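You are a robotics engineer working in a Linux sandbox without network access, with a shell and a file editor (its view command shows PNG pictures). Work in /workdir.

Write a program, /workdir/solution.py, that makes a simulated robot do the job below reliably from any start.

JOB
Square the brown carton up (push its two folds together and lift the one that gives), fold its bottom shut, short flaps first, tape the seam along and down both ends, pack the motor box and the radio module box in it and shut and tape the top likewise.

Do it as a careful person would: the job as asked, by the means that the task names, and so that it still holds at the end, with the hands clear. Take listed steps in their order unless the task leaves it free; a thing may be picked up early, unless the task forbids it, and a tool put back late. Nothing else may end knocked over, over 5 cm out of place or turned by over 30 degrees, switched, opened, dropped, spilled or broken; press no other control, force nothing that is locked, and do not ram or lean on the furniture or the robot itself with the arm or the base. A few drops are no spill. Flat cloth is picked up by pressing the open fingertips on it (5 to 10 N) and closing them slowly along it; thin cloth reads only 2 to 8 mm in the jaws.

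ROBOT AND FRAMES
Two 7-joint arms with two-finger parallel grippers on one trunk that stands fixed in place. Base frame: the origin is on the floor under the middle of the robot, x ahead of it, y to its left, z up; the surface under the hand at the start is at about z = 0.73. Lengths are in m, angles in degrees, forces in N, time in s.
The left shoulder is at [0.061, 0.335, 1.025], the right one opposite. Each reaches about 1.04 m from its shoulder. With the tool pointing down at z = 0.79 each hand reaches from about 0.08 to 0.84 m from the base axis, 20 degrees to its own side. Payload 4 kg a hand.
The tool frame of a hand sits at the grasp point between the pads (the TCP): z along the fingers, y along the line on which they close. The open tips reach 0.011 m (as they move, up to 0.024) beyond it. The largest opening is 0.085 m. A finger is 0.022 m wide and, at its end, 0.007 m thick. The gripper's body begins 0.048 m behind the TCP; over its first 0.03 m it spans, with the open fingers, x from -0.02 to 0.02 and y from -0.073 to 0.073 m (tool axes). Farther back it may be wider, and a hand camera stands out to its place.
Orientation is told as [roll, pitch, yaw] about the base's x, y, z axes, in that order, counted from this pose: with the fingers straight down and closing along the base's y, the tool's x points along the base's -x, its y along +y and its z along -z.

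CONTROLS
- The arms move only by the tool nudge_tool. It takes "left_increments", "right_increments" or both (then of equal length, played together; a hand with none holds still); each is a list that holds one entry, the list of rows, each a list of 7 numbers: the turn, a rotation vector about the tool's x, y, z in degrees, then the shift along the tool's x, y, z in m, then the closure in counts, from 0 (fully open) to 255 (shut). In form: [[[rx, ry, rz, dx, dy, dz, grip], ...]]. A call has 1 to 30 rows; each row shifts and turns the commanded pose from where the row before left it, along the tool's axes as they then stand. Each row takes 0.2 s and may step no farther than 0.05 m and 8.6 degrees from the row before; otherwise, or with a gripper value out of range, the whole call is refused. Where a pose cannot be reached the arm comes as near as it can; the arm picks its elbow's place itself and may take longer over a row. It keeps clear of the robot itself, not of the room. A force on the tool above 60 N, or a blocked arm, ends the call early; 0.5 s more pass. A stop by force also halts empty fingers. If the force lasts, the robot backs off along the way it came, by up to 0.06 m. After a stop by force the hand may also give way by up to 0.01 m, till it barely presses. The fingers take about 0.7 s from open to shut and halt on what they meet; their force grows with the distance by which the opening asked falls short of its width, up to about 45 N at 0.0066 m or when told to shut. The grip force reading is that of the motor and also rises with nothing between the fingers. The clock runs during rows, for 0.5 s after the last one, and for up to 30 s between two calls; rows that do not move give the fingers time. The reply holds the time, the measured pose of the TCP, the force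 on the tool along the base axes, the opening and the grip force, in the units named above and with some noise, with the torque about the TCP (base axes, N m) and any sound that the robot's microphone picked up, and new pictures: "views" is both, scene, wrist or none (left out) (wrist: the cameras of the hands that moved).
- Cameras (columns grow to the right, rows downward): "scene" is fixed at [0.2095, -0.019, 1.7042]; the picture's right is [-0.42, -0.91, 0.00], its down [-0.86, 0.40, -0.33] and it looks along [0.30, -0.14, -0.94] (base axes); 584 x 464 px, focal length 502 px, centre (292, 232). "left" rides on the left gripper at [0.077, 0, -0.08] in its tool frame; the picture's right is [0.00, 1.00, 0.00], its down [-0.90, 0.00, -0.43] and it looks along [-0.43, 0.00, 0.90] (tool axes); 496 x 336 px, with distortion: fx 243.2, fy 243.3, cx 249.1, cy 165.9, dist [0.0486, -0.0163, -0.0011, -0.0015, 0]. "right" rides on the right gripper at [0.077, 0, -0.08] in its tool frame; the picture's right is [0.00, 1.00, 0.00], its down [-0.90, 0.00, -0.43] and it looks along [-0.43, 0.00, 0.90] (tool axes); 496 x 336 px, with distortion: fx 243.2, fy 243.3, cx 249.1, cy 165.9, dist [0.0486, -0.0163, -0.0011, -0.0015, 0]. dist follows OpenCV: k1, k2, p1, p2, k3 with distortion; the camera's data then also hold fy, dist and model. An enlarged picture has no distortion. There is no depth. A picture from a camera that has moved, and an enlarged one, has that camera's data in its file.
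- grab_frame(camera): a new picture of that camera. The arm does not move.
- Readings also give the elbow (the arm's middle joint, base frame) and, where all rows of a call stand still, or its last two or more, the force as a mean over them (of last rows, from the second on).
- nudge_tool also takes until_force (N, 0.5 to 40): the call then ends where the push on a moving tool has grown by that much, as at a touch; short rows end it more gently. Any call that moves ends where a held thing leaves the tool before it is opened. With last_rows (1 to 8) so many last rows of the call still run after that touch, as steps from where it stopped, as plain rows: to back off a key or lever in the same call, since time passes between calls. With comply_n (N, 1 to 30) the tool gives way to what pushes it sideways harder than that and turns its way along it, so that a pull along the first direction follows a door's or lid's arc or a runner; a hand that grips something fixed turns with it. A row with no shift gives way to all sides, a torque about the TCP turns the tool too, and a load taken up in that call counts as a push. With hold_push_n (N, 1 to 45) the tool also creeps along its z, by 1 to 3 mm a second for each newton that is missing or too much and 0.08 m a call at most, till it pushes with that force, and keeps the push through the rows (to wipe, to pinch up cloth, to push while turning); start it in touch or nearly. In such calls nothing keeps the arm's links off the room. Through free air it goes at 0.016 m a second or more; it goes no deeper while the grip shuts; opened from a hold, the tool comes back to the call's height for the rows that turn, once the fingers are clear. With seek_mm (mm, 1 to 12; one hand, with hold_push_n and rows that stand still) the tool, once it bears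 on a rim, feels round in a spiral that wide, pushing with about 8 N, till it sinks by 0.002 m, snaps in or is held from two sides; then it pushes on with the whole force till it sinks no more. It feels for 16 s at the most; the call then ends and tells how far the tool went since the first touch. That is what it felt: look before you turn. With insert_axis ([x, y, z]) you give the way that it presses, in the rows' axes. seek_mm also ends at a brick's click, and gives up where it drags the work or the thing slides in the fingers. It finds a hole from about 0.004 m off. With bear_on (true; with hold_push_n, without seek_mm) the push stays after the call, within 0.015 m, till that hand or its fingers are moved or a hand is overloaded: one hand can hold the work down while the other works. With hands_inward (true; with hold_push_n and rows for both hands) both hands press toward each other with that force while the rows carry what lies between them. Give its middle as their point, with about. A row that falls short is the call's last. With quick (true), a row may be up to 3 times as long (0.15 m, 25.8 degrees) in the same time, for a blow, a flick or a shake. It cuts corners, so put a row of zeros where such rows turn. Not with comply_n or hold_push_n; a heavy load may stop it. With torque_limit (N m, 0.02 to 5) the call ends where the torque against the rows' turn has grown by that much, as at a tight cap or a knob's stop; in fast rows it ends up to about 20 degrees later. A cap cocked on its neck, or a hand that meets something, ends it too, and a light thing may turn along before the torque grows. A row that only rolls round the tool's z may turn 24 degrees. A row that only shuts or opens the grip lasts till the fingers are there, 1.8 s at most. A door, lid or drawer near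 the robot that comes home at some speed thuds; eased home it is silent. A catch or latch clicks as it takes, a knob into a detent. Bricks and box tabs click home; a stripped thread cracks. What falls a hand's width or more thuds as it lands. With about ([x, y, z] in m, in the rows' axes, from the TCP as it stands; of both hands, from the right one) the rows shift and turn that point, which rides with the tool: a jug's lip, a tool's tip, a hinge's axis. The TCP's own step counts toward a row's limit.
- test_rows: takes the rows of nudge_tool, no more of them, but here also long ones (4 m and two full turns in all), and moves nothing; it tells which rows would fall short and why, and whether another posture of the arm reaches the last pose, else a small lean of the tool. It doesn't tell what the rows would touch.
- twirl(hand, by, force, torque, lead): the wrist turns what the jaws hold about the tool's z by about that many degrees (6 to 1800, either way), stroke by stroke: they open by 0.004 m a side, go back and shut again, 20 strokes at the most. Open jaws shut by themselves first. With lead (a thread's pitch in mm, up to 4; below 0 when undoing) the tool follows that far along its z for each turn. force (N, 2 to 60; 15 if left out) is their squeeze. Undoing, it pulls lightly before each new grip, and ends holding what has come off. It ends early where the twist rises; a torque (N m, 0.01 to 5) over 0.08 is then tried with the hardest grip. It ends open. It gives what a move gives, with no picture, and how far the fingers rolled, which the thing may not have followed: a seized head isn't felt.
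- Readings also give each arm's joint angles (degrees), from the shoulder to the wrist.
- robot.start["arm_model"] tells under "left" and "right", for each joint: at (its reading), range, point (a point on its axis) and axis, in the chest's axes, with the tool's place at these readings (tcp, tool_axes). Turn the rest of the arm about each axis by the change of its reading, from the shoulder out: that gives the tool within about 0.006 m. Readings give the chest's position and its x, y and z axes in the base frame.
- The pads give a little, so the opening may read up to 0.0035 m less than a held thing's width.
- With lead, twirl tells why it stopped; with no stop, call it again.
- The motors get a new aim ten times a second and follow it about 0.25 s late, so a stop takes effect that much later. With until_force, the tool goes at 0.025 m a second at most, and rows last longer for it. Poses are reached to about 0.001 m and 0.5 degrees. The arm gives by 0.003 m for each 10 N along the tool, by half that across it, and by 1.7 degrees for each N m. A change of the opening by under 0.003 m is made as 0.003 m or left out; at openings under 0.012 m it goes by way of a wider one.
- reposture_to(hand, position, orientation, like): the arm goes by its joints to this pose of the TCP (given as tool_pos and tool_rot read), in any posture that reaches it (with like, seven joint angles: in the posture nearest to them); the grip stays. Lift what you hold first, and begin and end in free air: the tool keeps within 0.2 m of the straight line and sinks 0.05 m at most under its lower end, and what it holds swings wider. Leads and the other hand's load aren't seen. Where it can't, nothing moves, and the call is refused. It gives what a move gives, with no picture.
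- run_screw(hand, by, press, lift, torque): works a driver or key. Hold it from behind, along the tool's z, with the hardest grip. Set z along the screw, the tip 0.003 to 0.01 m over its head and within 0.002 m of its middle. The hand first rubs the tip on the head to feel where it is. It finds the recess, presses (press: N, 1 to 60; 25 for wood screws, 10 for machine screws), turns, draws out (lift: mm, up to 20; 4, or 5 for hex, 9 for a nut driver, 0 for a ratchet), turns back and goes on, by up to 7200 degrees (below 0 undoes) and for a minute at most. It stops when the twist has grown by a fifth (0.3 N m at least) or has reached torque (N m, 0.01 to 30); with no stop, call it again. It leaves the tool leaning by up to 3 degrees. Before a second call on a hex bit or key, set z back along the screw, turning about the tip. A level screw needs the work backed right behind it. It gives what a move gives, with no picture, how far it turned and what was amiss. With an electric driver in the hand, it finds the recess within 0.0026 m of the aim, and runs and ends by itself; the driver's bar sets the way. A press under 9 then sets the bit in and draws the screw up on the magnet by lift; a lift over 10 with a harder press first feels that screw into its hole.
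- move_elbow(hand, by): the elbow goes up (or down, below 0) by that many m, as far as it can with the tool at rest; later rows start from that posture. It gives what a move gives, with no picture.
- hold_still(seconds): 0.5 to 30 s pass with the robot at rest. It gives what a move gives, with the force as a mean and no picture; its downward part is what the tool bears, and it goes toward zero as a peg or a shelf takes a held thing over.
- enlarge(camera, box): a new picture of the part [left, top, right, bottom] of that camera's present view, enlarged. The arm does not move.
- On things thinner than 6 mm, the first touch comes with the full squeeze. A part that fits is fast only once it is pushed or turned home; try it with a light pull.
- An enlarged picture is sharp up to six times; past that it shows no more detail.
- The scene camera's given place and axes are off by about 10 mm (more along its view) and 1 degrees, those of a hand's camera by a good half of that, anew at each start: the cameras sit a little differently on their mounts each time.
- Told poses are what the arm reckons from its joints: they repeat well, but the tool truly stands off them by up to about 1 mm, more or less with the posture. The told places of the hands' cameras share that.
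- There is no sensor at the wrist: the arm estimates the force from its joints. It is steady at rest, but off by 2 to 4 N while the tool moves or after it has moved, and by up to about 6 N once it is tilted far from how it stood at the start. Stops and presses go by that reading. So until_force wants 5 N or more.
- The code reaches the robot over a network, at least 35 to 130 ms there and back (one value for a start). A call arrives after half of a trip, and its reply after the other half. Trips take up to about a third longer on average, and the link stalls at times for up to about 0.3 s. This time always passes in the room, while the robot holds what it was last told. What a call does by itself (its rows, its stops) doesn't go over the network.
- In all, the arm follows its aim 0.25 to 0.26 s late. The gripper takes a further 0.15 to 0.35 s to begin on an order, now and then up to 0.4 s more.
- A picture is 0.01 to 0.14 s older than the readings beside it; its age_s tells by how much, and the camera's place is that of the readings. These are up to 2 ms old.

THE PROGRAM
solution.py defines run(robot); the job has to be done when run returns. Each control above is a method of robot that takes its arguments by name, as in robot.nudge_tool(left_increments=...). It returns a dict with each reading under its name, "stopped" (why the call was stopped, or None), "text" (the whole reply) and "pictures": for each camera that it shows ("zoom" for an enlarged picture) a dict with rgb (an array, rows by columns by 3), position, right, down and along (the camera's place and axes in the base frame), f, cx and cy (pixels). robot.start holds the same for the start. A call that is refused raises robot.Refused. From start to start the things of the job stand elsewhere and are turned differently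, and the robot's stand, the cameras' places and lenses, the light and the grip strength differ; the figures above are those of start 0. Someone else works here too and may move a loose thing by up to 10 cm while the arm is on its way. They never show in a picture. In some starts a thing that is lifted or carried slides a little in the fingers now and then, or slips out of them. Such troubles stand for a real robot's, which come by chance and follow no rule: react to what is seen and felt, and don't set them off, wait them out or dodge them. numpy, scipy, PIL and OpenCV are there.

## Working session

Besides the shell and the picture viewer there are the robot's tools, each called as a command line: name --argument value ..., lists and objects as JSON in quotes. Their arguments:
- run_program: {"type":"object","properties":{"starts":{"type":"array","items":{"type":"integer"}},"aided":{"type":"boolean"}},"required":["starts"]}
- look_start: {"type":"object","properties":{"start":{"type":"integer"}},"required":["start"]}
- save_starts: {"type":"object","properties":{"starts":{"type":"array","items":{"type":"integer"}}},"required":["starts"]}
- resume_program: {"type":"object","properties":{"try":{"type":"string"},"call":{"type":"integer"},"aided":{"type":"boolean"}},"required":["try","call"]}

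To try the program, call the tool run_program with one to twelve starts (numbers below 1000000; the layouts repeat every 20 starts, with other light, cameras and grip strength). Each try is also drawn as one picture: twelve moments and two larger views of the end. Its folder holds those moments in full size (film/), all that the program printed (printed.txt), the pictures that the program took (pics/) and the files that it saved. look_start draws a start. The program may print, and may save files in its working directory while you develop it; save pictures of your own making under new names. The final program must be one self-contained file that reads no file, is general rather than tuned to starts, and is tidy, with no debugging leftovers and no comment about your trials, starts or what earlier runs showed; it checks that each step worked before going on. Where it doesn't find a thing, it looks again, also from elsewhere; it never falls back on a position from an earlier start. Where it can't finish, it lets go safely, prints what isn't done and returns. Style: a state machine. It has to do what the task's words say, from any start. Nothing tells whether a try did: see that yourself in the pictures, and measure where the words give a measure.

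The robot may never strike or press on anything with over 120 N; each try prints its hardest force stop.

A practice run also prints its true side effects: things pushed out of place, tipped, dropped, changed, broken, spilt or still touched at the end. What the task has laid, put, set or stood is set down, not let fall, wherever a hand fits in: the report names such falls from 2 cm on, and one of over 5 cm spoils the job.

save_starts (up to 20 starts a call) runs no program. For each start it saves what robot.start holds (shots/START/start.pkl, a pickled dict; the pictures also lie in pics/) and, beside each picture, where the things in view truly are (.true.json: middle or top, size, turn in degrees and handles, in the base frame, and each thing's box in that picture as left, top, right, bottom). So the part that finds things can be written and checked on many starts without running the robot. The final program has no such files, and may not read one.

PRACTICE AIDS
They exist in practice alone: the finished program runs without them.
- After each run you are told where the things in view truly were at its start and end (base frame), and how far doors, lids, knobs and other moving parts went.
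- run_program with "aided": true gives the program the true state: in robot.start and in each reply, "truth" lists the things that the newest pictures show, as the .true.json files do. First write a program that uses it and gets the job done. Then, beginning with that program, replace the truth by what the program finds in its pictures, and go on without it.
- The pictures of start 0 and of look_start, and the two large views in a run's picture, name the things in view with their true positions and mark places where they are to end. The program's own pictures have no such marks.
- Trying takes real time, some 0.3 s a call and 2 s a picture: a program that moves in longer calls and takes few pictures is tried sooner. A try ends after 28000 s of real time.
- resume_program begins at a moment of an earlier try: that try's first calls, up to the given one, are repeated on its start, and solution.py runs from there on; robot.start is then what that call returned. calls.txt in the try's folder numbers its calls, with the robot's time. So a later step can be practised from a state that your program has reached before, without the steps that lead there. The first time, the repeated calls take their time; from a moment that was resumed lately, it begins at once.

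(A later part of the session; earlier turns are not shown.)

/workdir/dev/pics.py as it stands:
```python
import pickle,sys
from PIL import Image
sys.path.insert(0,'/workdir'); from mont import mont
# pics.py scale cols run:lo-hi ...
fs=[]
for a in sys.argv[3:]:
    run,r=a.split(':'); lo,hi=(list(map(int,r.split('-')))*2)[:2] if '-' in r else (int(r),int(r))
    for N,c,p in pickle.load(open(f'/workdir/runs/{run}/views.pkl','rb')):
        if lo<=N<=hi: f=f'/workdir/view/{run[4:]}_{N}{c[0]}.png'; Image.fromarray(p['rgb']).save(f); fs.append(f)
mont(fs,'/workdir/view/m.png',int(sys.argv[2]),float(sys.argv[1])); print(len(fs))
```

run_program --starts '[38,43,44,45,46,50,55,57]' --aided true

```text
start 38: the program ran to its end; ended at 1152 s after 666 calls; force stops 0; side effects: none; picture: runs/087_start38/film.png
truly, at the start (base frame, m): motor box middle [0.429, -0.096, 0.75], turned 27.0 degrees; brown carton inside top [0.321, -0.336, 0.803], turned -69.0 degrees; radio module box middle [0.55, 0.053, 0.746], turned 142.0 degrees; brown carton back bottom flap middle [0.332, -0.482, 0.741], turned to 0.0 degrees (shut 90.0, open 0.0); brown carton back wall middle [0.41, -0.452, 0.741], turned to 178.0 degrees (shut 90.0, open 0.0); brown carton front bottom flap middle [0.282, -0.351, 0.732], turned to 0.0 degrees (shut 90.0, open 0.0); brown carton back top flap middle [0.489, -0.422, 0.741], turned to 0.0 degrees (shut 90.0, open 0.0); brown carton left bottom flap middle [0.275, -0.321, 0.738], turned to 0.0 degrees (shut 90.0, open 0.0); brown carton left wall middle [0.35, -0.293, 0.738], turned to 2.0 degrees (shut 90.0, open 0.0); brown carton front top flap middle [0.439, -0.291, 0.732], turned to 0.0 degrees (shut 90.0, open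 0.0); brown carton left top flap middle [0.424, -0.264, 0.738], turned to 0.0 degrees (shut 90.0, open 0.0); folded orange t-shirt middle [0.39, 0.268, 0.761], turned -89.0 degrees; red tape gun middle [0.56, -0.624, 0.759], turned 15.0 degrees; folded orange t-shirt middle [0.393, 0.272, 0.74], turned -91.0 degrees
truly, at the end (base frame, m): brown carton middle [0.485, -0.056, 0.78], turned 10.0 degrees; brown carton back top flap middle [0.507, -0.161, 0.828], turned to 90.1 degrees (shut 90.0, open 0.0); folded orange t-shirt middle [0.39, 0.268, 0.761], turned -89.0 degrees; brown carton left top flap middle [0.433, -0.137, 0.824], turned to 89.9 degrees (shut 90.0, open 0.0); brown carton back wall middle [0.513, -0.196, 0.78], turned to 91.4 degrees (shut 90.0, open 0.0); folded orange t-shirt middle [0.393, 0.272, 0.74], turned -91.0 degrees; brown carton left wall middle [0.398, -0.144, 0.78], turned to 88.6 degrees (shut 90.0, open 0.0); brown carton front top flap middle [0.491, -0.091, 0.828], turned to 90.3 degrees (shut 90.0, open 0.0); brown carton right top flap middle [0.564, -0.115, 0.824], turned to 89.9 degrees (shut 90.0, open 0.0); brown carton right wall middle [0.599, -0.108, 0.78], turned to 88.6 degrees (shut 90.0, open 0.0); red tape gun middle [0.565, -0.623, 0.759], turned 14.0 degrees; carton leaflet middle [0.77, -0.24, 0.863], turned -85.0 degrees
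truly, parts that move: brown carton back bottom flap turns from 90 (shut) to 0 (open) degrees: 0 at the start, 0 to 90.3 on the way, 90 at the end; brown carton back wall turns from 90 (shut) to 0 (open) degrees: 178 at the start, 45 to 178 on the way, 91.4 at the end; brown carton front bottom flap turns from 90 (shut) to 0 (open) degrees: 0 at the start, 0 to 90.3 on the way, 90 at the end; brown carton back top flap turns from 90 (shut) to 0 (open) degrees: 0 at the start, -0.4 to 90.3 on the way, 90.1 at the end; brown carton left bottom flap turns from 90 (shut) to 0 (open) degrees: 0 at the start, 0 to 113.7 on the way, 89.7 at the end; brown carton left wall turns from 90 (shut) to 0 (open) degrees: 2 at the start, 2 to 135 on the way, 88.6 at the end; brown carton front top flap turns from 90 (shut) to 0 (open) degrees: 0 at the start, -0.7 to 90.3 on the way, 90.3 at the end; brown carton left top flap turns from 90 (shut) to 0 (open) degrees: 0 at the start, 0 to 117.1 on the way, 89.9 at the end

start 43: the program ran to its end; ended at 1008 s after 580 calls; force stops 0; side effects: none; picture: runs/087_start43/film.png
truly, at the start (base frame, m): brown carton middle [0.364, -0.21, 0.732], turned -61.0 degrees; motor box middle [0.369, 0.031, 0.75], turned 178.0 degrees; brown carton inside top [0.327, -0.231, 0.803], turned -61.0 degrees; radio module box middle [0.475, 0.052, 0.746], turned 81.0 degrees; red tape gun middle [0.478, -0.52, 0.759], turned 22.0 degrees; brown carton left top flap middle [0.418, -0.145, 0.738], turned to 0.0 degrees (shut 90.0, open 0.0); brown carton front top flap middle [0.437, -0.169, 0.732], turned to 0.0 degrees (shut 90.0, open 0.0); brown carton right bottom flap middle [0.378, -0.398, 0.734], turned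 to -0.0 degrees (shut 90.0, open 0.0); brown carton right wall middle [0.447, -0.359, 0.734], turned to 2.0 degrees (shut 90.0, open 0.0); brown carton back bottom flap middle [0.36, -0.373, 0.741], turned to 0.0 degrees (shut 90.0, open 0.0); carton leaflet middle [0.723, -0.108, 0.863], turned -100.0 degrees; brown carton back wall middle [0.433, -0.332, 0.741], turned to 178.0 degrees (shut 90.0, open 0.0); brown carton left wall middle [0.349, -0.184, 0.738], turned to 2.0 degrees (shut 90.0, open 0.0); brown carton right top flap middle [0.517, -0.319, 0.734], turned to -0.0 degrees (shut 90.0, open 0.0); folded orange t-shirt middle [0.39, 0.318, 0.761], turned -89.0 degrees; brown carton back top flap middle [0.506, -0.291, 0.741], turned to 0.0 degrees (shut 90.0, open 0.0)
truly, at the end (base frame, m): brown carton middle [0.44, -0.058, 0.78], turned 13.0 degrees; brown carton back top flap middle [0.464, -0.164, 0.828], turned to 90.0 degrees (shut 90.0, open 0.0); folded orange t-shirt middle [0.39, 0.318, 0.761], turned -89.0 degrees; brown carton back wall middle [0.472, -0.199, 0.78], turned to 90.2 degrees (shut 90.0, open 0.0); brown carton left top flap middle [0.391, -0.143, 0.824], turned to 89.9 degrees (shut 90.0, open 0.0); red tape gun middle [0.478, -0.514, 0.759], turned 22.0 degrees; brown carton right top flap middle [0.521, -0.114, 0.824], turned to 89.9 degrees (shut 90.0, open 0.0); brown carton front top flap middle [0.448, -0.093, 0.828], turned to 90.3 degrees (shut 90.0, open 0.0); brown carton left wall middle [0.357, -0.151, 0.78], turned to 89.8 degrees (shut 90.0, open 0.0); brown carton right wall middle [0.555, -0.106, 0.78], turned to 89.8 degrees (shut 90.0, open 0.0); brown carton front bottom flap middle [0.448, -0.093, 0.732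], turned to 90.0 degrees (shut 90.0, open 0.0); carton leaflet middle [0.723, -0.108, 0.863], turned -100.0 degrees
truly, parts that move: brown carton left top flap turns from 90 (shut) to 0 (open) degrees: 0 at the start, 0 to 116 on the way, 89.9 at the end; brown carton front top flap turns from 90 (shut) to 0 (open) degrees: 0 at the start, -0.1 to 90.4 on the way, 90.3 at the end; brown carton right bottom flap turns from 90 (shut) to 0 (open) degrees: -0 at the start, -0 to 115.4 on the way, 89.7 at the end; brown carton right wall turns from 90 (shut) to 0 (open) degrees: 2 at the start, 2 to 135 on the way, 89.8 at the end; brown carton back bottom flap turns from 90 (shut) to 0 (open) degrees: 0 at the start, 0 to 90.2 on the way, 90 at the end; brown carton back wall turns from 90 (shut) to 0 (open) degrees: 178 at the start, 45 to 178 on the way, 90.2 at the end; brown carton left wall turns from 90 (shut) to 0 (open) degrees: 2 at the start, 2 to 135 on the way, 89.8 at the end; brown carton right top flap turns from 90 (shut) to 0 (open) degrees: -0 at the start, -0 to 116.2 on the way, 89.9 at the end

start 44: the program ran to its end; ended at 993 s after 567 calls; force stops 0; side effects: none; picture: runs/087_start44/film.png
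truly, at the start (base frame, m): brown carton middle [0.507, -0.187, 0.732], turned -113.0 degrees; motor box middle [0.402, 0.012, 0.75], turned 140.0 degrees; brown carton inside top [0.468, -0.17, 0.803], turned -113.0 degrees; radio module box middle [0.572, 0.041, 0.746], turned -52.0 degrees; brown carton back wall middle [0.453, -0.316, 0.741], turned to 178.0 degrees (shut 90.0, open 0.0); brown carton back bottom flap middle [0.376, -0.283, 0.741], turned to 0.0 degrees (shut 90.0, open 0.0); brown carton back top flap middle [0.53, -0.348, 0.741], turned to 0.0 degrees (shut 90.0, open 0.0); brown carton left wall middle [0.519, -0.159, 0.738], turned to 2.0 degrees (shut 90.0, open 0.0); brown carton front bottom flap middle [0.43, -0.154, 0.732], turned to 0.0 degrees (shut 90.0, open 0.0); brown carton front top flap middle [0.584, -0.219, 0.732], turned to 0.0 degrees (shut 90.0, open 0.0); brown carton left bottom flap middle [0.445, -0.128, 0.738], turned to 0.0 degrees (shut 90.0, open 0.0); brown carton left top flap middle [0.592, -0.19, 0.738], turned to 0.0 degrees (shut 90.0, open 0.0); red tape gun middle [0.493, -0.527, 0.759], turned -4.0 degrees; carton leaflet middle [0.794, -0.288, 0.863], turned -84.0 degrees; folded orange t-shirt middle [0.44, 0.318, 0.761], turned -89.0 degrees; folded orange t-shirt middle [0.443, 0.322, 0.74], turned -91.0 degrees
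truly, at the end (base frame, m): brown carton middle [0.475, 0.0, 0.78], turned 12.0 degrees; folded orange t-shirt middle [0.44, 0.318, 0.761], turned -89.0 degrees; folded orange t-shirt middle [0.443, 0.322, 0.74], turned -91.0 degrees; red tape gun middle [0.495, -0.525, 0.759], turned -5.0 degrees; brown carton back top flap middle [0.501, -0.105, 0.828], turned to 90.0 degrees (shut 90.0, open 0.0); brown carton back wall middle [0.508, -0.139, 0.78], turned to 91.3 degrees (shut 90.0, open 0.0); brown carton left top flap middle [0.427, -0.083, 0.824], turned to 89.9 degrees (shut 90.0, open 0.0); brown carton left wall middle [0.392, -0.091, 0.78], turned to 88.7 degrees (shut 90.0, open 0.0); brown carton right top flap middle [0.556, -0.056, 0.824], turned to 89.9 degrees (shut 90.0, open 0.0); brown carton front top flap middle [0.482, -0.035, 0.828], turned to 90.3 degrees (shut 90.0, open 0.0); carton leaflet middle [0.794, -0.288, 0.863], turned -84.0 degrees; brown carton right wall middle [0.591, -0.048, 0.78], turned to 88.7 degrees (shut 90.0, open 0.0)
truly, parts that move: brown carton back wall turns from 90 (shut) to 0 (open) degrees: 178 at the start, 45 to 178 on the way, 91.3 at the end; brown carton back bottom flap turns from 90 (shut) to 0 (open) degrees: 0 at the start, -0.1 to 90.3 on the way, 90 at the end; brown carton back top flap turns from 90 (shut) to 0 (open) degrees: 0 at the start, -0.3 to 90.3 on the way, 90 at the end; brown carton left wall turns from 90 (shut) to 0 (open) degrees: 2 at the start, 2 to 135 on the way, 88.7 at the end; brown carton front bottom flap turns from 90 (shut) to 0 (open) degrees: 0 at the start, -0.1 to 90.3 on the way, 90 at the end; brown carton front top flap turns from 90 (shut) to 0 (open) degrees: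 0 at the start, -0.7 to 90.3 on the way, 90.3 at the end; brown carton left bottom flap turns from 90 (shut) to 0 (open) degrees: 0 at the start, 0 to 114.5 on the way, 89.7 at the end; brown carton left top flap turns from 90 (shut) to 0 (open) degrees: 0 at the start, -0.2 to 114.6 on the way, 89.9 at the end

start 45: the program ran to its end; ended at 1036 s after 587 calls; force stops 0; side effects: none; picture: runs/087_start45/film.png
truly, at the start (base frame, m): brown carton middle [0.5, -0.119, 0.732], turned -77.0 degrees; motor box middle [0.599, 0.222, 0.75], turned 98.0 degrees; brown carton inside top [0.459, -0.129, 0.803], turned -77.0 degrees; radio module box middle [0.47, 0.084, 0.746], turned -9.0 degrees; brown carton back bottom flap middle [0.451, -0.275, 0.741], turned to 0.0 degrees (shut 90.0, open 0.0); brown carton back wall middle [0.533, -0.255, 0.741], turned to 178.0 degrees (shut 90.0, open 0.0); brown carton back top flap middle [0.614, -0.235, 0.741], turned to 0.0 degrees (shut 90.0, open 0.0); brown carton front bottom flap middle [0.418, -0.138, 0.732], turned to 0.0 degrees (shut 90.0, open 0.0); brown carton left bottom flap middle [0.415, -0.108, 0.738], turned to 0.0 degrees (shut 90.0, open 0.0); brown carton left wall middle [0.493, -0.09, 0.738], turned to 2.0 degrees (shut 90.0, open 0.0); red tape gun middle [0.46, -0.476, 0.759], turned 23.0 degrees; brown carton front top flap middle [0.582, -0.099, 0.732], turned to 0.0 degrees (shut 90.0, open 0.0); brown carton left top flap middle [0.571, -0.071, 0.738], turned to 0.0 degrees (shut 90.0, open 0.0); folded orange t-shirt middle [0.44, 0.418, 0.761], turned -89.0 degrees; carton leaflet middle [0.745, -0.115, 0.863], turned -80.0 degrees; folded orange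 t-shirt middle [0.443, 0.422, 0.74], turned -91.0 degrees
truly, at the end (base frame, m): brown carton middle [0.44, 0.031, 0.78], turned 19.0 degrees; red tape gun middle [0.463, -0.472, 0.759], turned 23.0 degrees; brown carton back top flap middle [0.478, -0.07, 0.828], turned to 90.1 degrees (shut 90.0, open 0.0); brown carton back wall middle [0.489, -0.104, 0.78], turned to 91.2 degrees (shut 90.0, open 0.0); brown carton left top flap middle [0.402, -0.057, 0.824], turned to 89.9 degrees (shut 90.0, open 0.0); brown carton left wall middle [0.368, -0.069, 0.78], turned to 88.8 degrees (shut 90.0, open 0.0); brown carton right top flap middle [0.528, -0.016, 0.824], turned to 89.9 degrees (shut 90.0, open 0.0); brown carton front top flap middle [0.452, -0.003, 0.828], turned to 90.3 degrees (shut 90.0, open 0.0)
truly, parts that move: brown carton back bottom flap turns from 90 (shut) to 0 (open) degrees: 0 at the start, 0 to 90.3 on the way, 90 at the end; brown carton back wall turns from 90 (shut) to 0 (open) degrees: 178 at the start, 45 to 178 on the way, 91.2 at the end; brown carton back top flap turns from 90 (shut) to 0 (open) degrees: 0 at the start, 0 to 90.3 on the way, 90.1 at the end; brown carton front bottom flap turns from 90 (shut) to 0 (open) degrees: 0 at the start, 0 to 90.3 on the way, 90 at the end; brown carton left bottom flap turns from 90 (shut) to 0 (open) degrees: 0 at the start, 0 to 119.6 on the way, 89.7 at the end; brown carton left wall turns from 90 (shut) to 0 (open) degrees: 2 at the start, 2 to 135 on the way, 88.8 at the end; brown carton front top flap turns from 90 (shut) to 0 (open) degrees: 0 at the start, -0.1 to 90.3 on the way, 90.3 at the end; brown carton left top flap turns from 90 (shut) to 0 (open) degrees: 0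 at the start, 0 to 113.9 on the way, 89.9 at the end

start 46: the program ran to its end; ended at 924 s after 550 calls; force stops 0; side effects: none; picture: runs/087_start46/film.png
truly, at the start (base frame, m): brown carton middle [0.479, -0.089, 0.732], turned -132.0 degrees; motor box middle [0.322, 0.106, 0.75], turned 63.0 degrees; brown carton inside top [0.447, -0.061, 0.803], turned -132.0 degrees; radio module box middle [0.477, 0.125, 0.746], turned 143.0 degrees; brown carton back top flap middle [0.448, -0.249, 0.741], turned to 0.0 degrees (shut 90.0, open 0.0); brown carton front top flap middle [0.541, -0.144, 0.732], turned to 0.0 degrees (shut 90.0, open 0.0); brown carton left top flap middle [0.558, -0.119, 0.738], turned to 0.0 degrees (shut 90.0, open 0.0); brown carton back wall middle [0.385, -0.193, 0.741], turned to 178.0 degrees (shut 90.0, open 0.0); brown carton left wall middle [0.499, -0.066, 0.738], turned to 2.0 degrees (shut 90.0, open 0.0); brown carton back bottom flap middle [0.323, -0.137, 0.741], turned to 0.0 degrees (shut 90.0, open 0.0); carton leaflet middle [0.766, -0.161, 0.863], turned -88.0 degrees; red tape gun middle [0.462, -0.431, 0.759], turned 30.0 degrees; brown carton front bottom flap middle [0.416, -0.033, 0.732], turned to 0.0 degrees (shut 90.0, open 0.0); brown carton left bottom flap middle [0.439, -0.013, 0.738], turned to 0.0 degrees (shut 90.0, open 0.0); folded orange t-shirt middle [0.39, 0.418, 0.761], turned -89.0 degrees; folded orange t-shirt middle [0.393, 0.422, 0.74], turned -91.0 degrees
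truly, at the end (base frame, m): brown carton middle [0.438, 0.069, 0.78], turned 18.0 degrees; red tape gun middle [0.461, -0.429, 0.759], turned 28.0 degrees; folded orange t-shirt middle [0.39, 0.418, 0.761], turned -89.0 degrees; folded orange t-shirt middle [0.393, 0.422, 0.74], turned -91.0 degrees; brown carton front top flap middle [0.449, 0.035, 0.828], turned to 90.3 degrees (shut 90.0, open 0.0); brown carton back top flap middle [0.471, -0.034, 0.828], turned to 90.1 degrees (shut 90.0, open 0.0); brown carton back wall middle [0.482, -0.068, 0.78], turned to 90.1 degrees (shut 90.0, open 0.0); brown carton left top flap middle [0.397, -0.019, 0.824], turned to 89.9 degrees (shut 90.0, open 0.0); brown carton right top flap middle [0.523, 0.021, 0.824], turned to 89.9 degrees (shut 90.0, open 0.0); carton leaflet middle [0.766, -0.161, 0.863], turned -88.0 degrees; brown carton left wall middle [0.363, -0.03, 0.78], turned to 89.9 degrees (shut 90.0, open 0.0)
truly, parts that move: brown carton back top flap turns from 90 (shut) to 0 (open) degrees: 0 at the start, 0 to 90.3 on the way, 90.1 at the end; brown carton front top flap turns from 90 (shut) to 0 (open) degrees: 0 at the start, -0.1 to 90.3 on the way, 90.3 at the end; brown carton left top flap turns from 90 (shut) to 0 (open) degrees: 0 at the start, 0 to 114 on the way, 89.9 at the end; brown carton back wall turns from 90 (shut) to 0 (open) degrees: 178 at the start, 45 to 178 on the way, 90.1 at the end; brown carton left wall turns from 90 (shut) to 0 (open) degrees: 2 at the start, 2 to 135 on the way, 89.9 at the end; brown carton back bottom flap turns from 90 (shut) to 0 (open) degrees: 0 at the start, 0 to 90.3 on the way, 90 at the end; brown carton front bottom flap turns from 90 (shut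) to 0 (open) degrees: 0 at the start, -0.1 to 90.3 on the way, 90 at the end; brown carton left bottom flap turns from 90 (shut) to 0 (open) degrees: 0 at the start, 0 to 115.5 on the way, 89.7 at the end

start 50: the program ran to its end; ended at 1083 s after 634 calls; force stops 0; side effects: none; picture: runs/087_start50/film.png
truly, at the start (base frame, m): brown carton middle [0.633, -0.095, 0.732], turned -99.0 degrees; motor box middle [0.379, -0.077, 0.75], turned 176.0 degrees; brown carton inside top [0.591, -0.088, 0.803], turned -99.0 degrees; radio module box middle [0.586, 0.094, 0.746], turned -52.0 degrees; brown carton back bottom flap middle [0.528, -0.219, 0.741], turned to 0.0 degrees (shut 90.0, open 0.0); folded orange t-shirt middle [0.49, 0.318, 0.761], turned -89.0 degrees; brown carton right bottom flap middle [0.527, -0.25, 0.734], turned to -0.0 degrees (shut 90.0, open 0.0); brown carton back wall middle [0.61, -0.233, 0.741], turned to 178.0 degrees (shut 90.0, open 0.0); brown carton front bottom flap middle [0.55, -0.081, 0.732], turned to 0.0 degrees (shut 90.0, open 0.0); brown carton left bottom flap middle [0.559, -0.052, 0.738], turned to 0.0 degrees (shut 90.0, open 0.0); brown carton back top flap middle [0.693, -0.246, 0.741], turned to 0.0 degrees (shut 90.0, open 0.0); brown carton left wall middle [0.638, -0.065, 0.738], turned to 2.0 degrees (shut 90.0, open 0.0); brown carton front top flap middle [0.716, -0.108, 0.732], turned to 0.0 degrees (shut 90.0, open 0.0); brown carton left top flap middle [0.717, -0.078, 0.738], turned to 0.0 degrees (shut 90.0, open 0.0); carton leaflet middle [0.867, -0.202, 0.863], turned -91.0 degrees; red tape gun middle [0.596, -0.58, 0.759], turned 27.0 degrees
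truly, at the end (base frame, m): brown carton middle [0.457, 0.011, 0.78], turned 16.0 degrees; folded orange t-shirt middle [0.49, 0.318, 0.761], turned -89.0 degrees; brown carton back top flap middle [0.489, -0.092, 0.828], turned to 90.1 degrees (shut 90.0, open 0.0); brown carton back wall middle [0.499, -0.127, 0.78], turned to 91.1 degrees (shut 90.0, open 0.0); brown carton left top flap middle [0.414, -0.076, 0.824], turned to 89.9 degrees (shut 90.0, open 0.0); red tape gun middle [0.59, -0.582, 0.759], turned 26.0 degrees; brown carton left wall middle [0.38, -0.086, 0.78], turned to 88.9 degrees (shut 90.0, open 0.0); brown carton right top flap middle [0.542, -0.04, 0.824], turned to 89.9 degrees (shut 90.0, open 0.0); brown carton front top flap middle [0.467, -0.024, 0.828], turned to 90.3 degrees (shut 90.0, open 0.0)
truly, parts that move: brown carton back bottom flap turns from 90 (shut) to 0 (open) degrees: 0 at the start, 0 to 90.3 on the way, 90 at the end; brown carton right bottom flap turns from 90 (shut) to 0 (open) degrees: -0 at the start, -0 to 116.1 on the way, 89.7 at the end; brown carton back wall turns from 90 (shut) to 0 (open) degrees: 178 at the start, 45 to 178 on the way, 91.1 at the end; brown carton front bottom flap turns from 90 (shut) to 0 (open) degrees: 0 at the start, 0 to 90.4 on the way, 90 at the end; brown carton left bottom flap turns from 90 (shut) to 0 (open) degrees: 0 at the start, 0 to 113.8 on the way, 89.7 at the end; brown carton back top flap turns from 90 (shut) to 0 (open) degrees: 0 at the start, -0.6 to 90.3 on the way, 90.1 at the end; brown carton left wall turns from 90 (shut) to 0 (open) degrees: 2 at the start, 2 to 135 on the way, 88.9 at the end; brown carton front top flap turns from 90 (shut) to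 0 (open) degrees: 0 at the start, -0.4 to 90.3 on the way, 90.3 at the end

start 55: the program ran to its end; ended at 967 s after 552 calls; force stops 0; side effects: none; picture: runs/087_start55/film.png
truly, at the start (base frame, m): brown carton middle [0.598, -0.104, 0.732], turned -112.0 degrees; motor box middle [0.477, 0.133, 0.75], turned -107.0 degrees; brown carton inside top [0.559, -0.088, 0.803], turned -112.0 degrees; radio module box middle [0.422, -0.074, 0.746], turned -8.0 degrees; folded orange t-shirt middle [0.54, 0.318, 0.761], turned -89.0 degrees; brown carton right bottom flap middle [0.459, -0.231, 0.734], turned to -0.0 degrees (shut 90.0, open 0.0); brown carton back bottom flap middle [0.467, -0.202, 0.741], turned to 0.0 degrees (shut 90.0, open 0.0); brown carton back wall middle [0.544, -0.234, 0.741], turned to 178.0 degrees (shut 90.0, open 0.0); brown carton back top flap middle [0.622, -0.266, 0.741], turned to 0.0 degrees (shut 90.0, open 0.0); brown carton left bottom flap middle [0.536, -0.046, 0.738], turned to 0.0 degrees (shut 90.0, open 0.0); brown carton front bottom flap middle [0.52, -0.072, 0.732], turned to 0.0 degrees (shut 90.0, open 0.0); brown carton left wall middle [0.609, -0.077, 0.738], turned to 2.0 degrees (shut 90.0, open 0.0); brown carton front top flap middle [0.675, -0.136, 0.732], turned to 0.0 degrees (shut 90.0, open 0.0); brown carton left top flap middle [0.683, -0.107, 0.738], turned to 0.0 degrees (shut 90.0, open 0.0)
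truly, at the end (base frame, m): brown carton middle [0.488, 0.001, 0.78], turned 13.0 degrees; folded orange t-shirt middle [0.54, 0.318, 0.761], turned -89.0 degrees; brown carton back top flap middle [0.514, -0.104, 0.828], turned to 90.1 degrees (shut 90.0, open 0.0); brown carton back wall middle [0.522, -0.138, 0.78], turned to 91.3 degrees (shut 90.0, open 0.0); brown carton left top flap middle [0.44, -0.082, 0.824], turned to 89.9 degrees (shut 90.0, open 0.0); brown carton left wall middle [0.406, -0.091, 0.78], turned to 88.7 degrees (shut 90.0, open 0.0); brown carton front top flap middle [0.496, -0.034, 0.828], turned to 90.3 degrees (shut 90.0, open 0.0); brown carton right top flap middle [0.57, -0.055, 0.824], turned to 89.9 degrees (shut 90.0, open 0.0); red tape gun middle [0.655, -0.604, 0.759], turned 10.0 degrees
truly, parts that move: brown carton right bottom flap turns from 90 (shut) to 0 (open) degrees: -0 at the start, -0 to 113.1 on the way, 89.7 at the end; brown carton back bottom flap turns from 90 (shut) to 0 (open) degrees: 0 at the start, 0 to 90.3 on the way, 90 at the end; brown carton back wall turns from 90 (shut) to 0 (open) degrees: 178 at the start, 45 to 178 on the way, 91.3 at the end; brown carton back top flap turns from 90 (shut) to 0 (open) degrees: 0 at the start, -0.1 to 90.3 on the way, 90.1 at the end; brown carton left bottom flap turns from 90 (shut) to 0 (open) degrees: 0 at the start, 0 to 115 on the way, 89.7 at the end; brown carton front bottom flap turns from 90 (shut) to 0 (open) degrees: 0 at the start, 0 to 90.3 on the way, 90 at the end; brown carton left wall turns from 90 (shut) to 0 (open) degrees: 2 at the start, 2 to 135 on the way, 88.7 at the end; brown carton front top flap turns from 90 (shut) to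 0 (open) degrees: 0 at the start, -0.9 to 90.3 on the way, 90.3 at the end

start 57: the program ran to its end; ended at 974 s after 561 calls; force stops 0; side effects: none; picture: runs/087_start57/film.png
truly, at the start (base frame, m): brown carton middle [0.472, -0.1, 0.732], turned -104.0 degrees; motor box middle [0.602, 0.108, 0.75], turned 134.0 degrees; brown carton inside top [0.431, -0.09, 0.803], turned -104.0 degrees; radio module box middle [0.651, -0.065, 0.746], turned 104.0 degrees; brown carton back top flap middle [0.519, -0.256, 0.741], turned to 0.0 degrees (shut 90.0, open 0.0); brown carton back wall middle [0.438, -0.236, 0.741], turned to 178.0 degrees (shut 90.0, open 0.0); brown carton front top flap middle [0.553, -0.12, 0.732], turned to 0.0 degrees (shut 90.0, open 0.0); folded orange t-shirt middle [0.49, 0.368, 0.761], turned -89.0 degrees; brown carton left top flap middle [0.556, -0.09, 0.738], turned to 0.0 degrees (shut 90.0, open 0.0); brown carton back bottom flap middle [0.356, -0.215, 0.741], turned to 0.0 degrees (shut 90.0, open 0.0); red tape gun middle [0.583, -0.444, 0.759], turned 10.0 degrees; folded orange t-shirt middle [0.493, 0.372, 0.74], turned -91.0 degrees; brown carton left wall middle [0.479, -0.071, 0.738], turned to 2.0 degrees (shut 90.0, open 0.0); brown carton front bottom flap middle [0.39, -0.08, 0.732], turned to 0.0 degrees (shut 90.0, open 0.0); brown carton left bottom flap middle [0.401, -0.051, 0.738], turned to 0.0 degrees (shut 90.0, open 0.0); carton leaflet middle [0.871, -0.166, 0.863], turned -91.0 degrees
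truly, at the end (base frame, m): brown carton middle [0.473, 0.034, 0.78], turned 14.0 degrees; folded orange t-shirt middle [0.49, 0.368, 0.761], turned -89.0 degrees; red tape gun middle [0.584, -0.439, 0.759], turned 10.0 degrees; brown carton back top flap middle [0.499, -0.071, 0.828], turned to 90.1 degrees (shut 90.0, open 0.0); brown carton back wall middle [0.507, -0.106, 0.78], turned to 90.2 degrees (shut 90.0, open 0.0); brown carton left top flap middle [0.426, -0.052, 0.824], turned to 89.9 degrees (shut 90.0, open 0.0); brown carton left wall middle [0.391, -0.06, 0.78], turned to 89.8 degrees (shut 90.0, open 0.0); brown carton right top flap middle [0.555, -0.02, 0.824], turned to 89.9 degrees (shut 90.0, open 0.0); brown carton front top flap middle [0.482, -0.001, 0.828], turned to 90.3 degrees (shut 90.0, open 0.0)
truly, parts that move: brown carton back top flap turns from 90 (shut) to 0 (open) degrees: 0 at the start, 0 to 90.3 on the way, 90.1 at the end; brown carton back wall turns from 90 (shut) to 0 (open) degrees: 178 at the start, 45 to 178 on the way, 90.2 at the end; brown carton front top flap turns from 90 (shut) to 0 (open) degrees: 0 at the start, -0.5 to 90.3 on the way, 90.3 at the end; brown carton left top flap turns from 90 (shut) to 0 (open) degrees: 0 at the start, 0 to 115.5 on the way, 89.9 at the end; brown carton back bottom flap turns from 90 (shut) to 0 (open) degrees: 0 at the start, 0 to 90.3 on the way, 90 at the end; brown carton left wall turns from 90 (shut) to 0 (open) degrees: 2 at the start, 2 to 135 on the way, 89.8 at the end; brown carton front bottom flap turns from 90 (shut) to 0 (open) degrees: 0 at the start, -0.4 to 90.3 on the way, 90 at the end; brown carton left bottom flap turns from 90 (shut) to 0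 (open) degrees: 0 at the start, 0 to 113.8 on the way, 89.7 at the end
```

```bash
cd /workdir; cat > dev/sum.sh <<'E'
#!/bin/bash
cd /workdir
for d in runs/$1_*; do f=$d/log.txt; echo "${d#runs/}: tapes $(grep -c '^tape the seam' $f) | droop $(grep -E '\] seat' $f | sed -E 's/.*seat \[[^]]*\] *([-0-9.]+) roller.*/\1/' | tr '\n' ' ')| bare $(grep -oE 'bare [0-9.]+' $f | cut -c6- | tr '\n' ' ')|$(grep -h 'edge 0' $f | tail -1 | sed 's/cloth.*site/site/;s/.*leaflet//')"
grep -E "setback|stop:|not done|ABORT|Trace|Error|reposture|      at |joints" $f | grep -v "stop: the push\|stop: touch\|changed by as much as was asked; the commanded pose now lies" | cut -c1-${W:-130} | head -${N:-8}
grep -E "confirm" $f | awk '{n=split($NF,a,"/"); if((a[1]+10)/(a[2]+10)<0.8) print}' | head -4
done
E
chmod +x dev/sum.sh; dev/sum.sh 087; grep -h "confirm.*box" runs/087_start38/log.txt | head -4;  grep -h "confirm.*gun" runs/087_start38/log.txt | head -4
```

```text
087_start38: tapes 3 | droop -11.9 -11.1 -11.0 -12.1 -11.7 -10.5 -10.7 | bare 0.0 0.0 0.0 0.0 0.0 0.0 | [ 0.661 -0.227] 2 0.212 site [ 0.49 -0.13] 8 0.024
      at [('tape', 1563), ('run_gun', 1640)] (array([0.51 , 0.066, 1.142]), [5, 22, -5, 72, -36, 82, -91]) (array([ 0.632, -0.241,
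setback: the tape gun has slid in the fingers
      [413] joints right [-8, 46, 6, 38, -31, 116, -55] elbow [0.3632, -0.3801, 1.3131]
      [454] joints right [-9, 46, 3, 38, -29, 115, -56] elbow [0.3609, -0.3861, 1.313]
      [472] stop: stopped in row 4 (left hand): the held thing left the tool; the commanded pose is now the measured one
      at [('pack', 1711), ('pick_box', 1395), ('rise', 317)] (array([0.574, 0.453, 0.859]), [-16, 39, -4, 85, 3, 54, 11]) (array([
setback: a thing slipped out of the fingers
      [473] joints right [-9, 46, 3, 38, -29, 115, -56] elbow [0.3609, -0.3861, 1.313]
087_start43: tapes 2 | droop -10.2 -9.8 -11.5 -11.5 -7.7 -8.9 | bare 0.0 0.0 0.0 0.0 0.0 0.0 | [ 0.623 -0.108] -10 0.214 site [ 0.45 -0.13] 11 0.02
087_start44: tapes 2 | droop -9.5 -7.4 -8.8 -10.7 -7.3 -8.2 | bare 0.0 0.0 0.0 0.0 0.0 0.0 | [ 0.693 -0.271] 6 0.214 site [ 0.49 -0.07] 11 0.032
      [346] joints right [-1, 44, 11, 43, -35, 112, -57] elbow [0.353, -0.34, 1.327]
087_start45: tapes 2 | droop -10.7 -6.6 -6.9 -10.9 -7.5 -6.8 | bare 0.0 0.0 0.0 0.0 0.0 0.0 | [ 0.644 -0.107] 10 0.211 site [ 0.46 -0.04] 17 0.028
      at [('clear', 1438), ('pick_box', 1394), ('take', 1308)] (array([0.601, 0.22 , 0.779]), [13, 49, 5, 83, -6, 47, -14]) (array
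setback: a hand met something on its way down
087_start46: tapes 2 | droop -11.7 -11.4 -12.0 -10.5 -10.5 -11.6 | bare 0.05 0.0 0.0 0.0 0.0 0.0 | [ 0.667 -0.14 ] 2 0.22 site [0.46 0.  ] 17 0.029
087_start50: tapes 2 | droop -10.4 -8.4 -10.1 -10.7 -11.3 -12.9 | bare 0.0 0.0 0.0 0.0 0.0 0.0 | [ 0.768 -0.191] -2 0.217 site [ 0.47 -0.06] 14 0.029
      [27] joints left [52, 13, 29, 85, -12, 50, -170] elbow [0.1262, 0.254, 1.433]
      at [('clear', 1438), ('pick_box', 1394), ('take', 1308)] (array([ 0.378, -0.077,  0.782]), [55, 45, 5, 90, -4, 44, -44]) (ar
setback: a hand met something on its way down
      [123] stop: stopped in row 4 (left hand): the held thing left the tool; the commanded pose is now the measured one
      at [('clear', 1438), ('pick_box', 1395), ('rise', 317)] (array([ 0.418, -0.02 ,  0.856]), [37, 37, -10, 90, 7, 52, 45]) (arr
setback: a thing slipped out of the fingers
087_start55: tapes 2 | droop -10.5 -11.2 -11.8 -10.6 -8.6 -10.4 | bare 0.0 0.0 0.0 0.0 0.0 0.0 | [ 0.794 -0.188] 2 0.218 site [ 0.5  -0.07] 11 0.033
      [334] joints right [-3, 45, 5, 39, -32, 112, -60] elbow [0.3621, -0.351, 1.3169]
      [374] joints right [-4, 46, 2, 39, -30, 112, -61] elbow [0.3621, -0.358, 1.3169]
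      [408] joints right [-4, 46, 1, 39, -29, 112, -61] elbow [0.3621, -0.3579, 1.3159]
087_start57: tapes 2 | droop -11.6 -10.7 -10.3 -12.6 -11.4 -10.9 | bare 0.05 0.0 0.0 0.0 0.0 0.0 | [ 0.774 -0.14 ] -2 0.231 site [ 0.48 -0.04] 14 0.035
      [28] joints left [54, 14, 31, 85, -12, 49, -170] elbow [0.1258, 0.248, 1.432]
      [74] confirm radio module box 85/85
      [77] confirm radio module box 135/138
      [94] confirm motor box 69/70
      [97] confirm motor box 118/119
      [232] confirm tape gun 137/142
      [235] confirm tape gun 138/161
      [290] confirm tape gun 137/141
      [293] confirm tape gun 135/159
```

```bash
cd /workdir; grep -B7 -A7 "met something" runs/087_start45/log.txt | cut -c1-140;  grep -B7 -A14 "met something" runs/087_start50/log.txt | cut -c1-140; grep -B8 -A7 "has slid" runs/087_start38/log.txt | cut -c1-140; grep -B6 -A7 "slipped" runs/087_start38/log.txt | cut -c1-140
```

```text
move the boxes out of the way
   [61] t=86 [-6, 11, 0, 90, 0, 77, 36] [-4, 28, 11, 62, -37, 82, -101]
   [67] saw motor box [0.599 0.224] 7.2 [] q=1.00 moved 4 err [-0.5  1.6] -0.8  (0.1s)
   [71] saw motor box [0.599 0.222] 8.8 [] q=0.74 moved 2 err [-0.1 -0.3] 0.8  (0.4s)
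      [73] confirm motor box 83/83
      [75] stop: stopped in row 4 (left hand): the force on the tool changed by as much as was asked; the commanded pose now lies on the row
      at [('clear', 1438), ('pick_box', 1394), ('take', 1308)] (array([0.601, 0.22 , 0.779]), [13, 49, 5, 83, -6, 47, -14]) (array([ 0.45 , 
setback: a hand met something on its way down
move the boxes out of the way
   [81] t=120 [-4, 11, 1, 90, 0, 77, 36] [-11, 11, -6, 90, 1, 77, 34]
   [85] saw motor box [0.573 0.149] -77.6 [] q=1.00 moved 79 err [-0.4  1.2] -0.6  (0.3s)
   [90] saw motor box [0.574 0.149] -78.2 [] q=1.00 moved 2 err [1.4 0.8] -1.2  (0.1s)
   [95] saw motor box [0.573 0.149] -77.4 [] q=0.89 moved 2 err [-0.2  1.3] -0.4  (0.1s)
      [97] confirm motor box 83/83
      [100] confirm motor box 106/106
      [64] confirm radio module box 87/87
      [67] confirm radio module box 143/144
   [86] saw motor box [ 0.38  -0.076] -3.2 [] q=1.00 moved 3 err [1.  0.7] 0.8  (0.1s)
   [90] saw motor box [ 0.38  -0.077] -3.9 [] q=0.99 moved 1 err [ 0.7 -0.3] 0.1  (0.1s)
      [92] confirm motor box 69/69
      [94] stop: stopped in row 4 (left hand): the force on the tool changed by as much as was asked; the commanded pose now lies on the row
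      at [('clear', 1438), ('pick_box', 1394), ('take', 1308)] (array([ 0.378, -0.077,  0.782]), [55, 45, 5, 90, -4, 44, -44]) (array([ 0.45
setback: a hand met something on its way down
      [98] travel l lag [ 4.  3. -6.] F [-1.  0. -0.]
move the boxes out of the way
   [101] t=144 [5, 11, 14, 91, -3, 77, 39] [1, 11, 9, 90, -1, 78, 38]
   [106] saw motor box [ 0.418 -0.022] -95.9 [] q=1.00 moved 67 err [0.4 0.4] 0.1  (0.2s)
   [112] saw motor box [ 0.419 -0.022] -96.8 [] q=1.00 moved 1 err [ 1.3 -0.2] -0.8  (0.1s)
   [116] saw motor box [ 0.418 -0.022] -96.7 [] q=0.99 moved 1 err [0.  0.4] -0.7  (0.1s)
      [118] confirm motor box 69/69
      [121] confirm motor box 126/128
      [123] stop: stopped in row 4 (left hand): the held thing left the tool; the commanded pose is now the measured one
      at [('clear', 1438), ('pick_box', 1395), ('rise', 317)] (array([ 0.418, -0.02 ,  0.856]), [37, 37, -10, 90, 7, 52, 45]) (array([ 0.45,
setback: a thing slipped out of the fingers
move the boxes out of the way
   [130] t=186 [2, 11, 10, 90, -1, 77, 38] [1, 11, 9, 91, -2, 77, 38]
   [135] saw motor box [ 0.415 -0.017] -95.7 [] q=1.00 moved 7 err [0.1 0.8] 0.3  (0.1s)
      [232] confirm tape gun 137/142
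      [235] confirm tape gun 138/161
      [237] seat [-2.   0.8  2.2] -11.9 roller [4.1 0.8 1.6] true centre [ 45.3 -17.5  -8.2]
        [244] roller [  20. -126. -129.] 35 FR [ 1.1  2.7 -4.4] Mz 0.03 FL [-1.  0.  1.] w 0.0234 J6 100 
        [251] roller [ 124. -127.  -49.] 80 FR [ 0.2  2.2 -6.9] Mz 0.04 FL [-1. -1.  0.] w 0.022 J6 104 
      [252] confirm upturned carton 150/154
      seat not found
      at [('tape', 1563), ('run_gun', 1640)] (array([0.51 , 0.066, 1.142]), [5, 22, -5, 72, -36, 82, -91]) (array([ 0.632, -0.241,  1.038]),
setback: the tape gun has slid in the fingers
      seat not found
        [265] roller [ 150. -535. -137.] 2 FR [-1.2 -0.5 -1.8] Mz -0.04 FL [-0. -2. -0.] w 0.022 J6 65 
      [267] grip r lag [-3. -2.  7.] F [-0.  1. -0.]
tape the seam
   [272] t=471 [-15, 12, -11, 89, 2, 78, 33] [-5, 11, 1, 91, 0, 77, 35]
   [276] saw upturned carton [ 0.491 -0.13 ] 7.0 [88. 45. 67. 40. 70.] q=0.91 moved 0 err [-0.  -0.8] 0.0 BBF42 BTF0 BW92 FBF39 FTF1 LBF87 L
   [283] saw tape gun [ 0.588 -0.64 ] 13.6 [] q=0.90 moved 72 err [ 1.3 -2.7] -0.4  (0.3s)
   [462] saw motor box [0.573 0.452] -0.3 [] q=1.00 moved 3 err [0.  1.1] 0.7  (0.1s)
   [465] saw motor box [0.573 0.452] -1.3 [] q=0.78 moved 0 err [0.2 0.8] -0.3  (0.4s)
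      [467] confirm motor box 69/70
      [470] confirm motor box 119/121
      [472] stop: stopped in row 4 (left hand): the held thing left the tool; the commanded pose is now the measured one
      at [('pack', 1711), ('pick_box', 1395), ('rise', 317)] (array([0.574, 0.453, 0.859]), [-16, 39, -4, 85, 3, 54, 11]) (array([ 0.585, -0
setback: a thing slipped out of the fingers
      [473] joints right [-9, 46, 3, 38, -29, 115, -56] elbow [0.3609, -0.3861, 1.313]
pack the boxes
   [479] t=821 [-16, 12, -13, 90, 3, 77, 33] [-13, 12, -9, 90, 2, 77, 34]
   [483] saw upright carton [ 0.491 -0.13 ] 7.7 [91.  5.  0.  3.  1.] q=0.92 moved 0 err [ 0.1 -1.1] -0.3 BBF90 BTF1 BW91 FBF90 FTF1 LBF90 L
      [484] joints right [-9, 46, 3, 38, -29, 115, -56] elbow [0.36, -0.3841, 1.315]
   inside {'radio module box': np.float64(0.04631570188283083)} {'radio module box': array([45.,  0., 23.]), 'motor box': array([161., 566.,
   [491] saw motor box [0.574 0.453] -0.5 [] q=1.00 moved 2 err [-0.7  1.5] 0.5  (0.1s)
```

```bash
cd /workdir; sed -n '/^def seat_of_gun/,/^def shows/p' src/d_models.py | head -24; python3 dev/pics.py 0.8 3 087_start38:236-284 >/dev/null; grep -n "saw tape gun" runs/087_start38/log.txt | cut -c1-120
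```

```text
def seat_of_gun(view, hand):
    """The gun's seat, if it shows in a view from the camera of the hand that holds it in this pose."""
    shape = [(solid - GUN_GRIP_HEIGHT * Z) * (1, -1, -1) for solid in gun_shape()]

    def solids(values):
        return [hand.point + Seat(values[:3], values[3]).moved(solid) @ hand.axes.T for solid in shape]

    values, score = max((fit([view], GUN.colours, solids, vec(*GUN_SEAT.slide + slide * X, GUN_SEAT.droop + droop),
                             vec(0.006, 0.002, 0.003, 20))
                         for slide in (0, -0.006, 0.006) for droop in range(-8, 40, 4)), key=lambda found: found[1])
    return Seat(values[:3], values[3]) if score > POOR_FIT else None


def contents(views, carton):
    """For each box that the views show in the open carton, its place along it."""
    places = {name: carton.local(patch.middle) for name, (colour, _) in BOXES.items() for view in views
              for patch in view.patches((colour,), TABLE + 0.04)[:1] if patch.area > 0.0008}
    return {name: along for name, (along, across, _) in places.items()
            if abs(along) < HALF_LENGTH and abs(across) < HALF_WIDTH}


def seam_of(top):
    return np.linspace(top.at(-0.09, 0), top.at(0.09, 0), 19)

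50:   [225] saw tape gun [ 0.52  -0.655] 14.1 [] q=0.92 moved 48 err [ 1.3 -2.8] -0.9  (0.1s)
51:   [227] saw tape gun [ 0.518 -0.655] 14.6 [] q=0.87 moved 2 err [-0.6 -2.4] -0.4  (0.1s)
67:   [283] saw tape gun [ 0.588 -0.64 ] 13.6 [] q=0.90 moved 72 err [ 1.3 -2.7] -0.4  (0.3s)
68:   [285] saw tape gun [ 0.587 -0.64 ] 13.2 [] q=0.84 moved 0 err [ 1. -3.] -0.8  (0.1s)
97:   [366] saw tape gun [ 0.524 -0.655] 14.5 [] q=0.88 moved 7 err [ 1.1 -2.1] -0.5  (0.1s)
160:   [573] saw tape gun [ 0.523 -0.655] 14.4 [] q=0.91 moved 1 err [ 0.1 -2.3] -0.6  (0.1s)
189:   [652] saw tape gun [ 0.524 -0.654] 13.8 [] q=0.84 moved 2 err [ 0.3 -3. ] -0.2  (0.0s)
```

View /workdir/view/m.png

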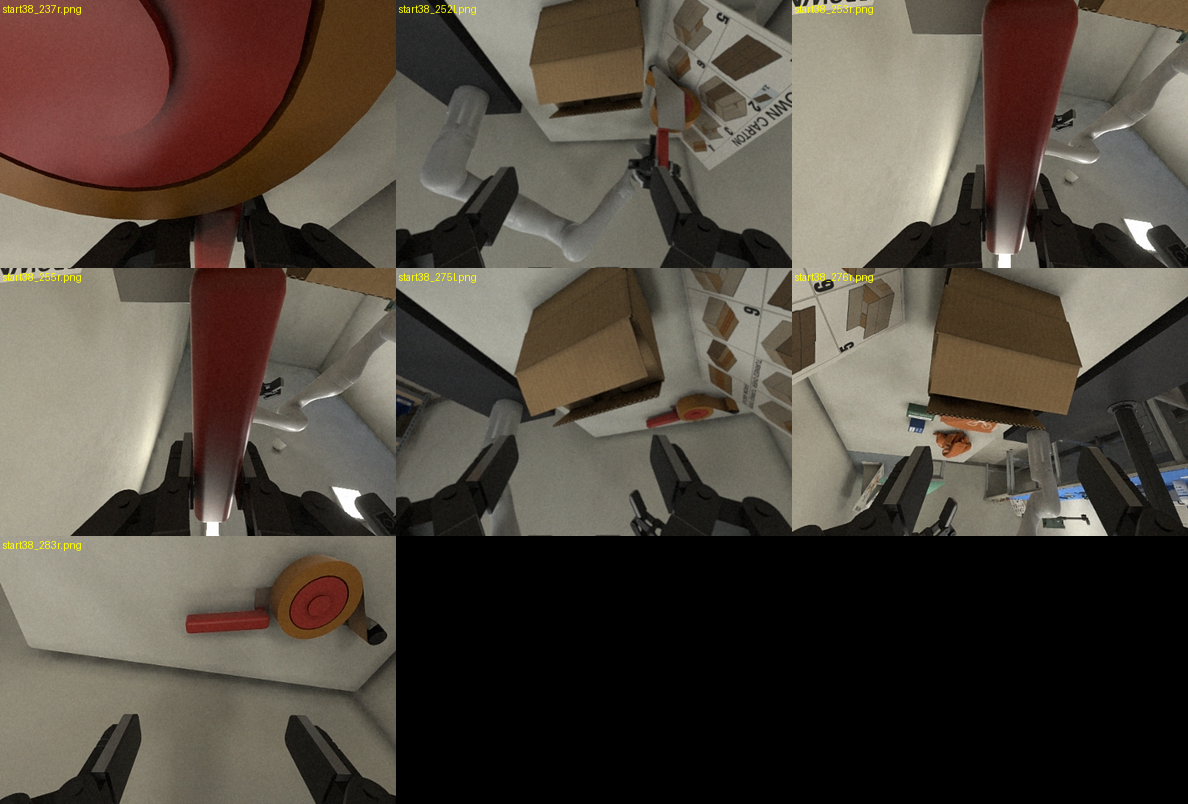

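```bash
cd /workdir; cat dev/t_seatstat.py | cut -c1-240; sed -n '/^def fit/,/^def /p' src/c_vision.py
```

```text
import re,sys,glob,numpy as np
exec(open('/workdir/dev/t_tape.py').read().split("def views")[0])
C=vec(0.047,-0.017,0.0)
f=lambda s: np.array(s.split(),float)
for run in args:
  for d in sorted(glob.glob(f'/workdir/runs/{run}_start*')):
    first=None; out=[]
    for l in open(d+'/log.txt'):
        if 'confirm tape gun' in l: first=None
        m=re.search(r'seat \[(.*?)\] (\S+) roller \[(.*?)\] true centre \[(.*?)\]',l)
        if m:
            s=Seat(f(m[1])/1000,float(m[2])); t=f(m[4])
            k=first is None
            first=first or s
            rel=Seat(*(a-b+c for a,b,c in zip(s,first,GUN_SEAT)))
            if k or 0: out.append(f"droop {s.droop:5.1f} abs {(1000*s.moved(C)-t).round(1)} rel {(1000*rel.moved(C)-t).round(1)}")
    print(d[-8:]); [print('   ',o) for o in out]
def fit(views, colours, solids_of, guess, spread, calibrate=False):
    """Fit solids_of(values) to the views; give the values and the share of the outline that fits.

    With calibrate, the errors of the views' cameras are fitted along with the values.
    """
    cameras = list(dict.fromkeys(view.camera for view in views)) if calibrate else []
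    masks = [view.mask(colours) for view in views]
    prior = np.concatenate([guess] + [np.zeros(7)] * len(cameras))
    spread = np.concatenate([spread] + [CAMERA_SPREAD] * len(cameras))
    state = (np.concatenate([guess] + [camera.error for camera in cameras]) - prior) / spread

    def solids(state):
        values = prior + state * spread
        for camera, error in zip(cameras, values[len(guess):].reshape(-1, 7)):
            camera.error = error
        return solids_of(values[:len(guess)])

    def misses(state):
        now = solids(state)
        return np.concatenate([outline.misses(now) for outline in outlines])

    def costs(state):
        scaled = misses(state) * 5 / reach
        return np.concatenate([reach / 12 * np.sign(scaled) * np.sqrt(np.log1p(scaled ** 2)), state])

    for reach in (14, 10, 6, 4, 3):
        outlines = [Outline(view, solids(state)) for view in views]
        expected = sum(len(outline.pixels) for outline in outlines)
        for outline, mask in zip(outlines, masks):
            outline.snap(mask, reach)
        state = least_squares(costs, state, max_nfev=10).x
    good = np.sum(np.abs(misses(state)) < 1.6)
    return (prior + state * spread)[:len(guess)], good / max(expected, 25)
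```

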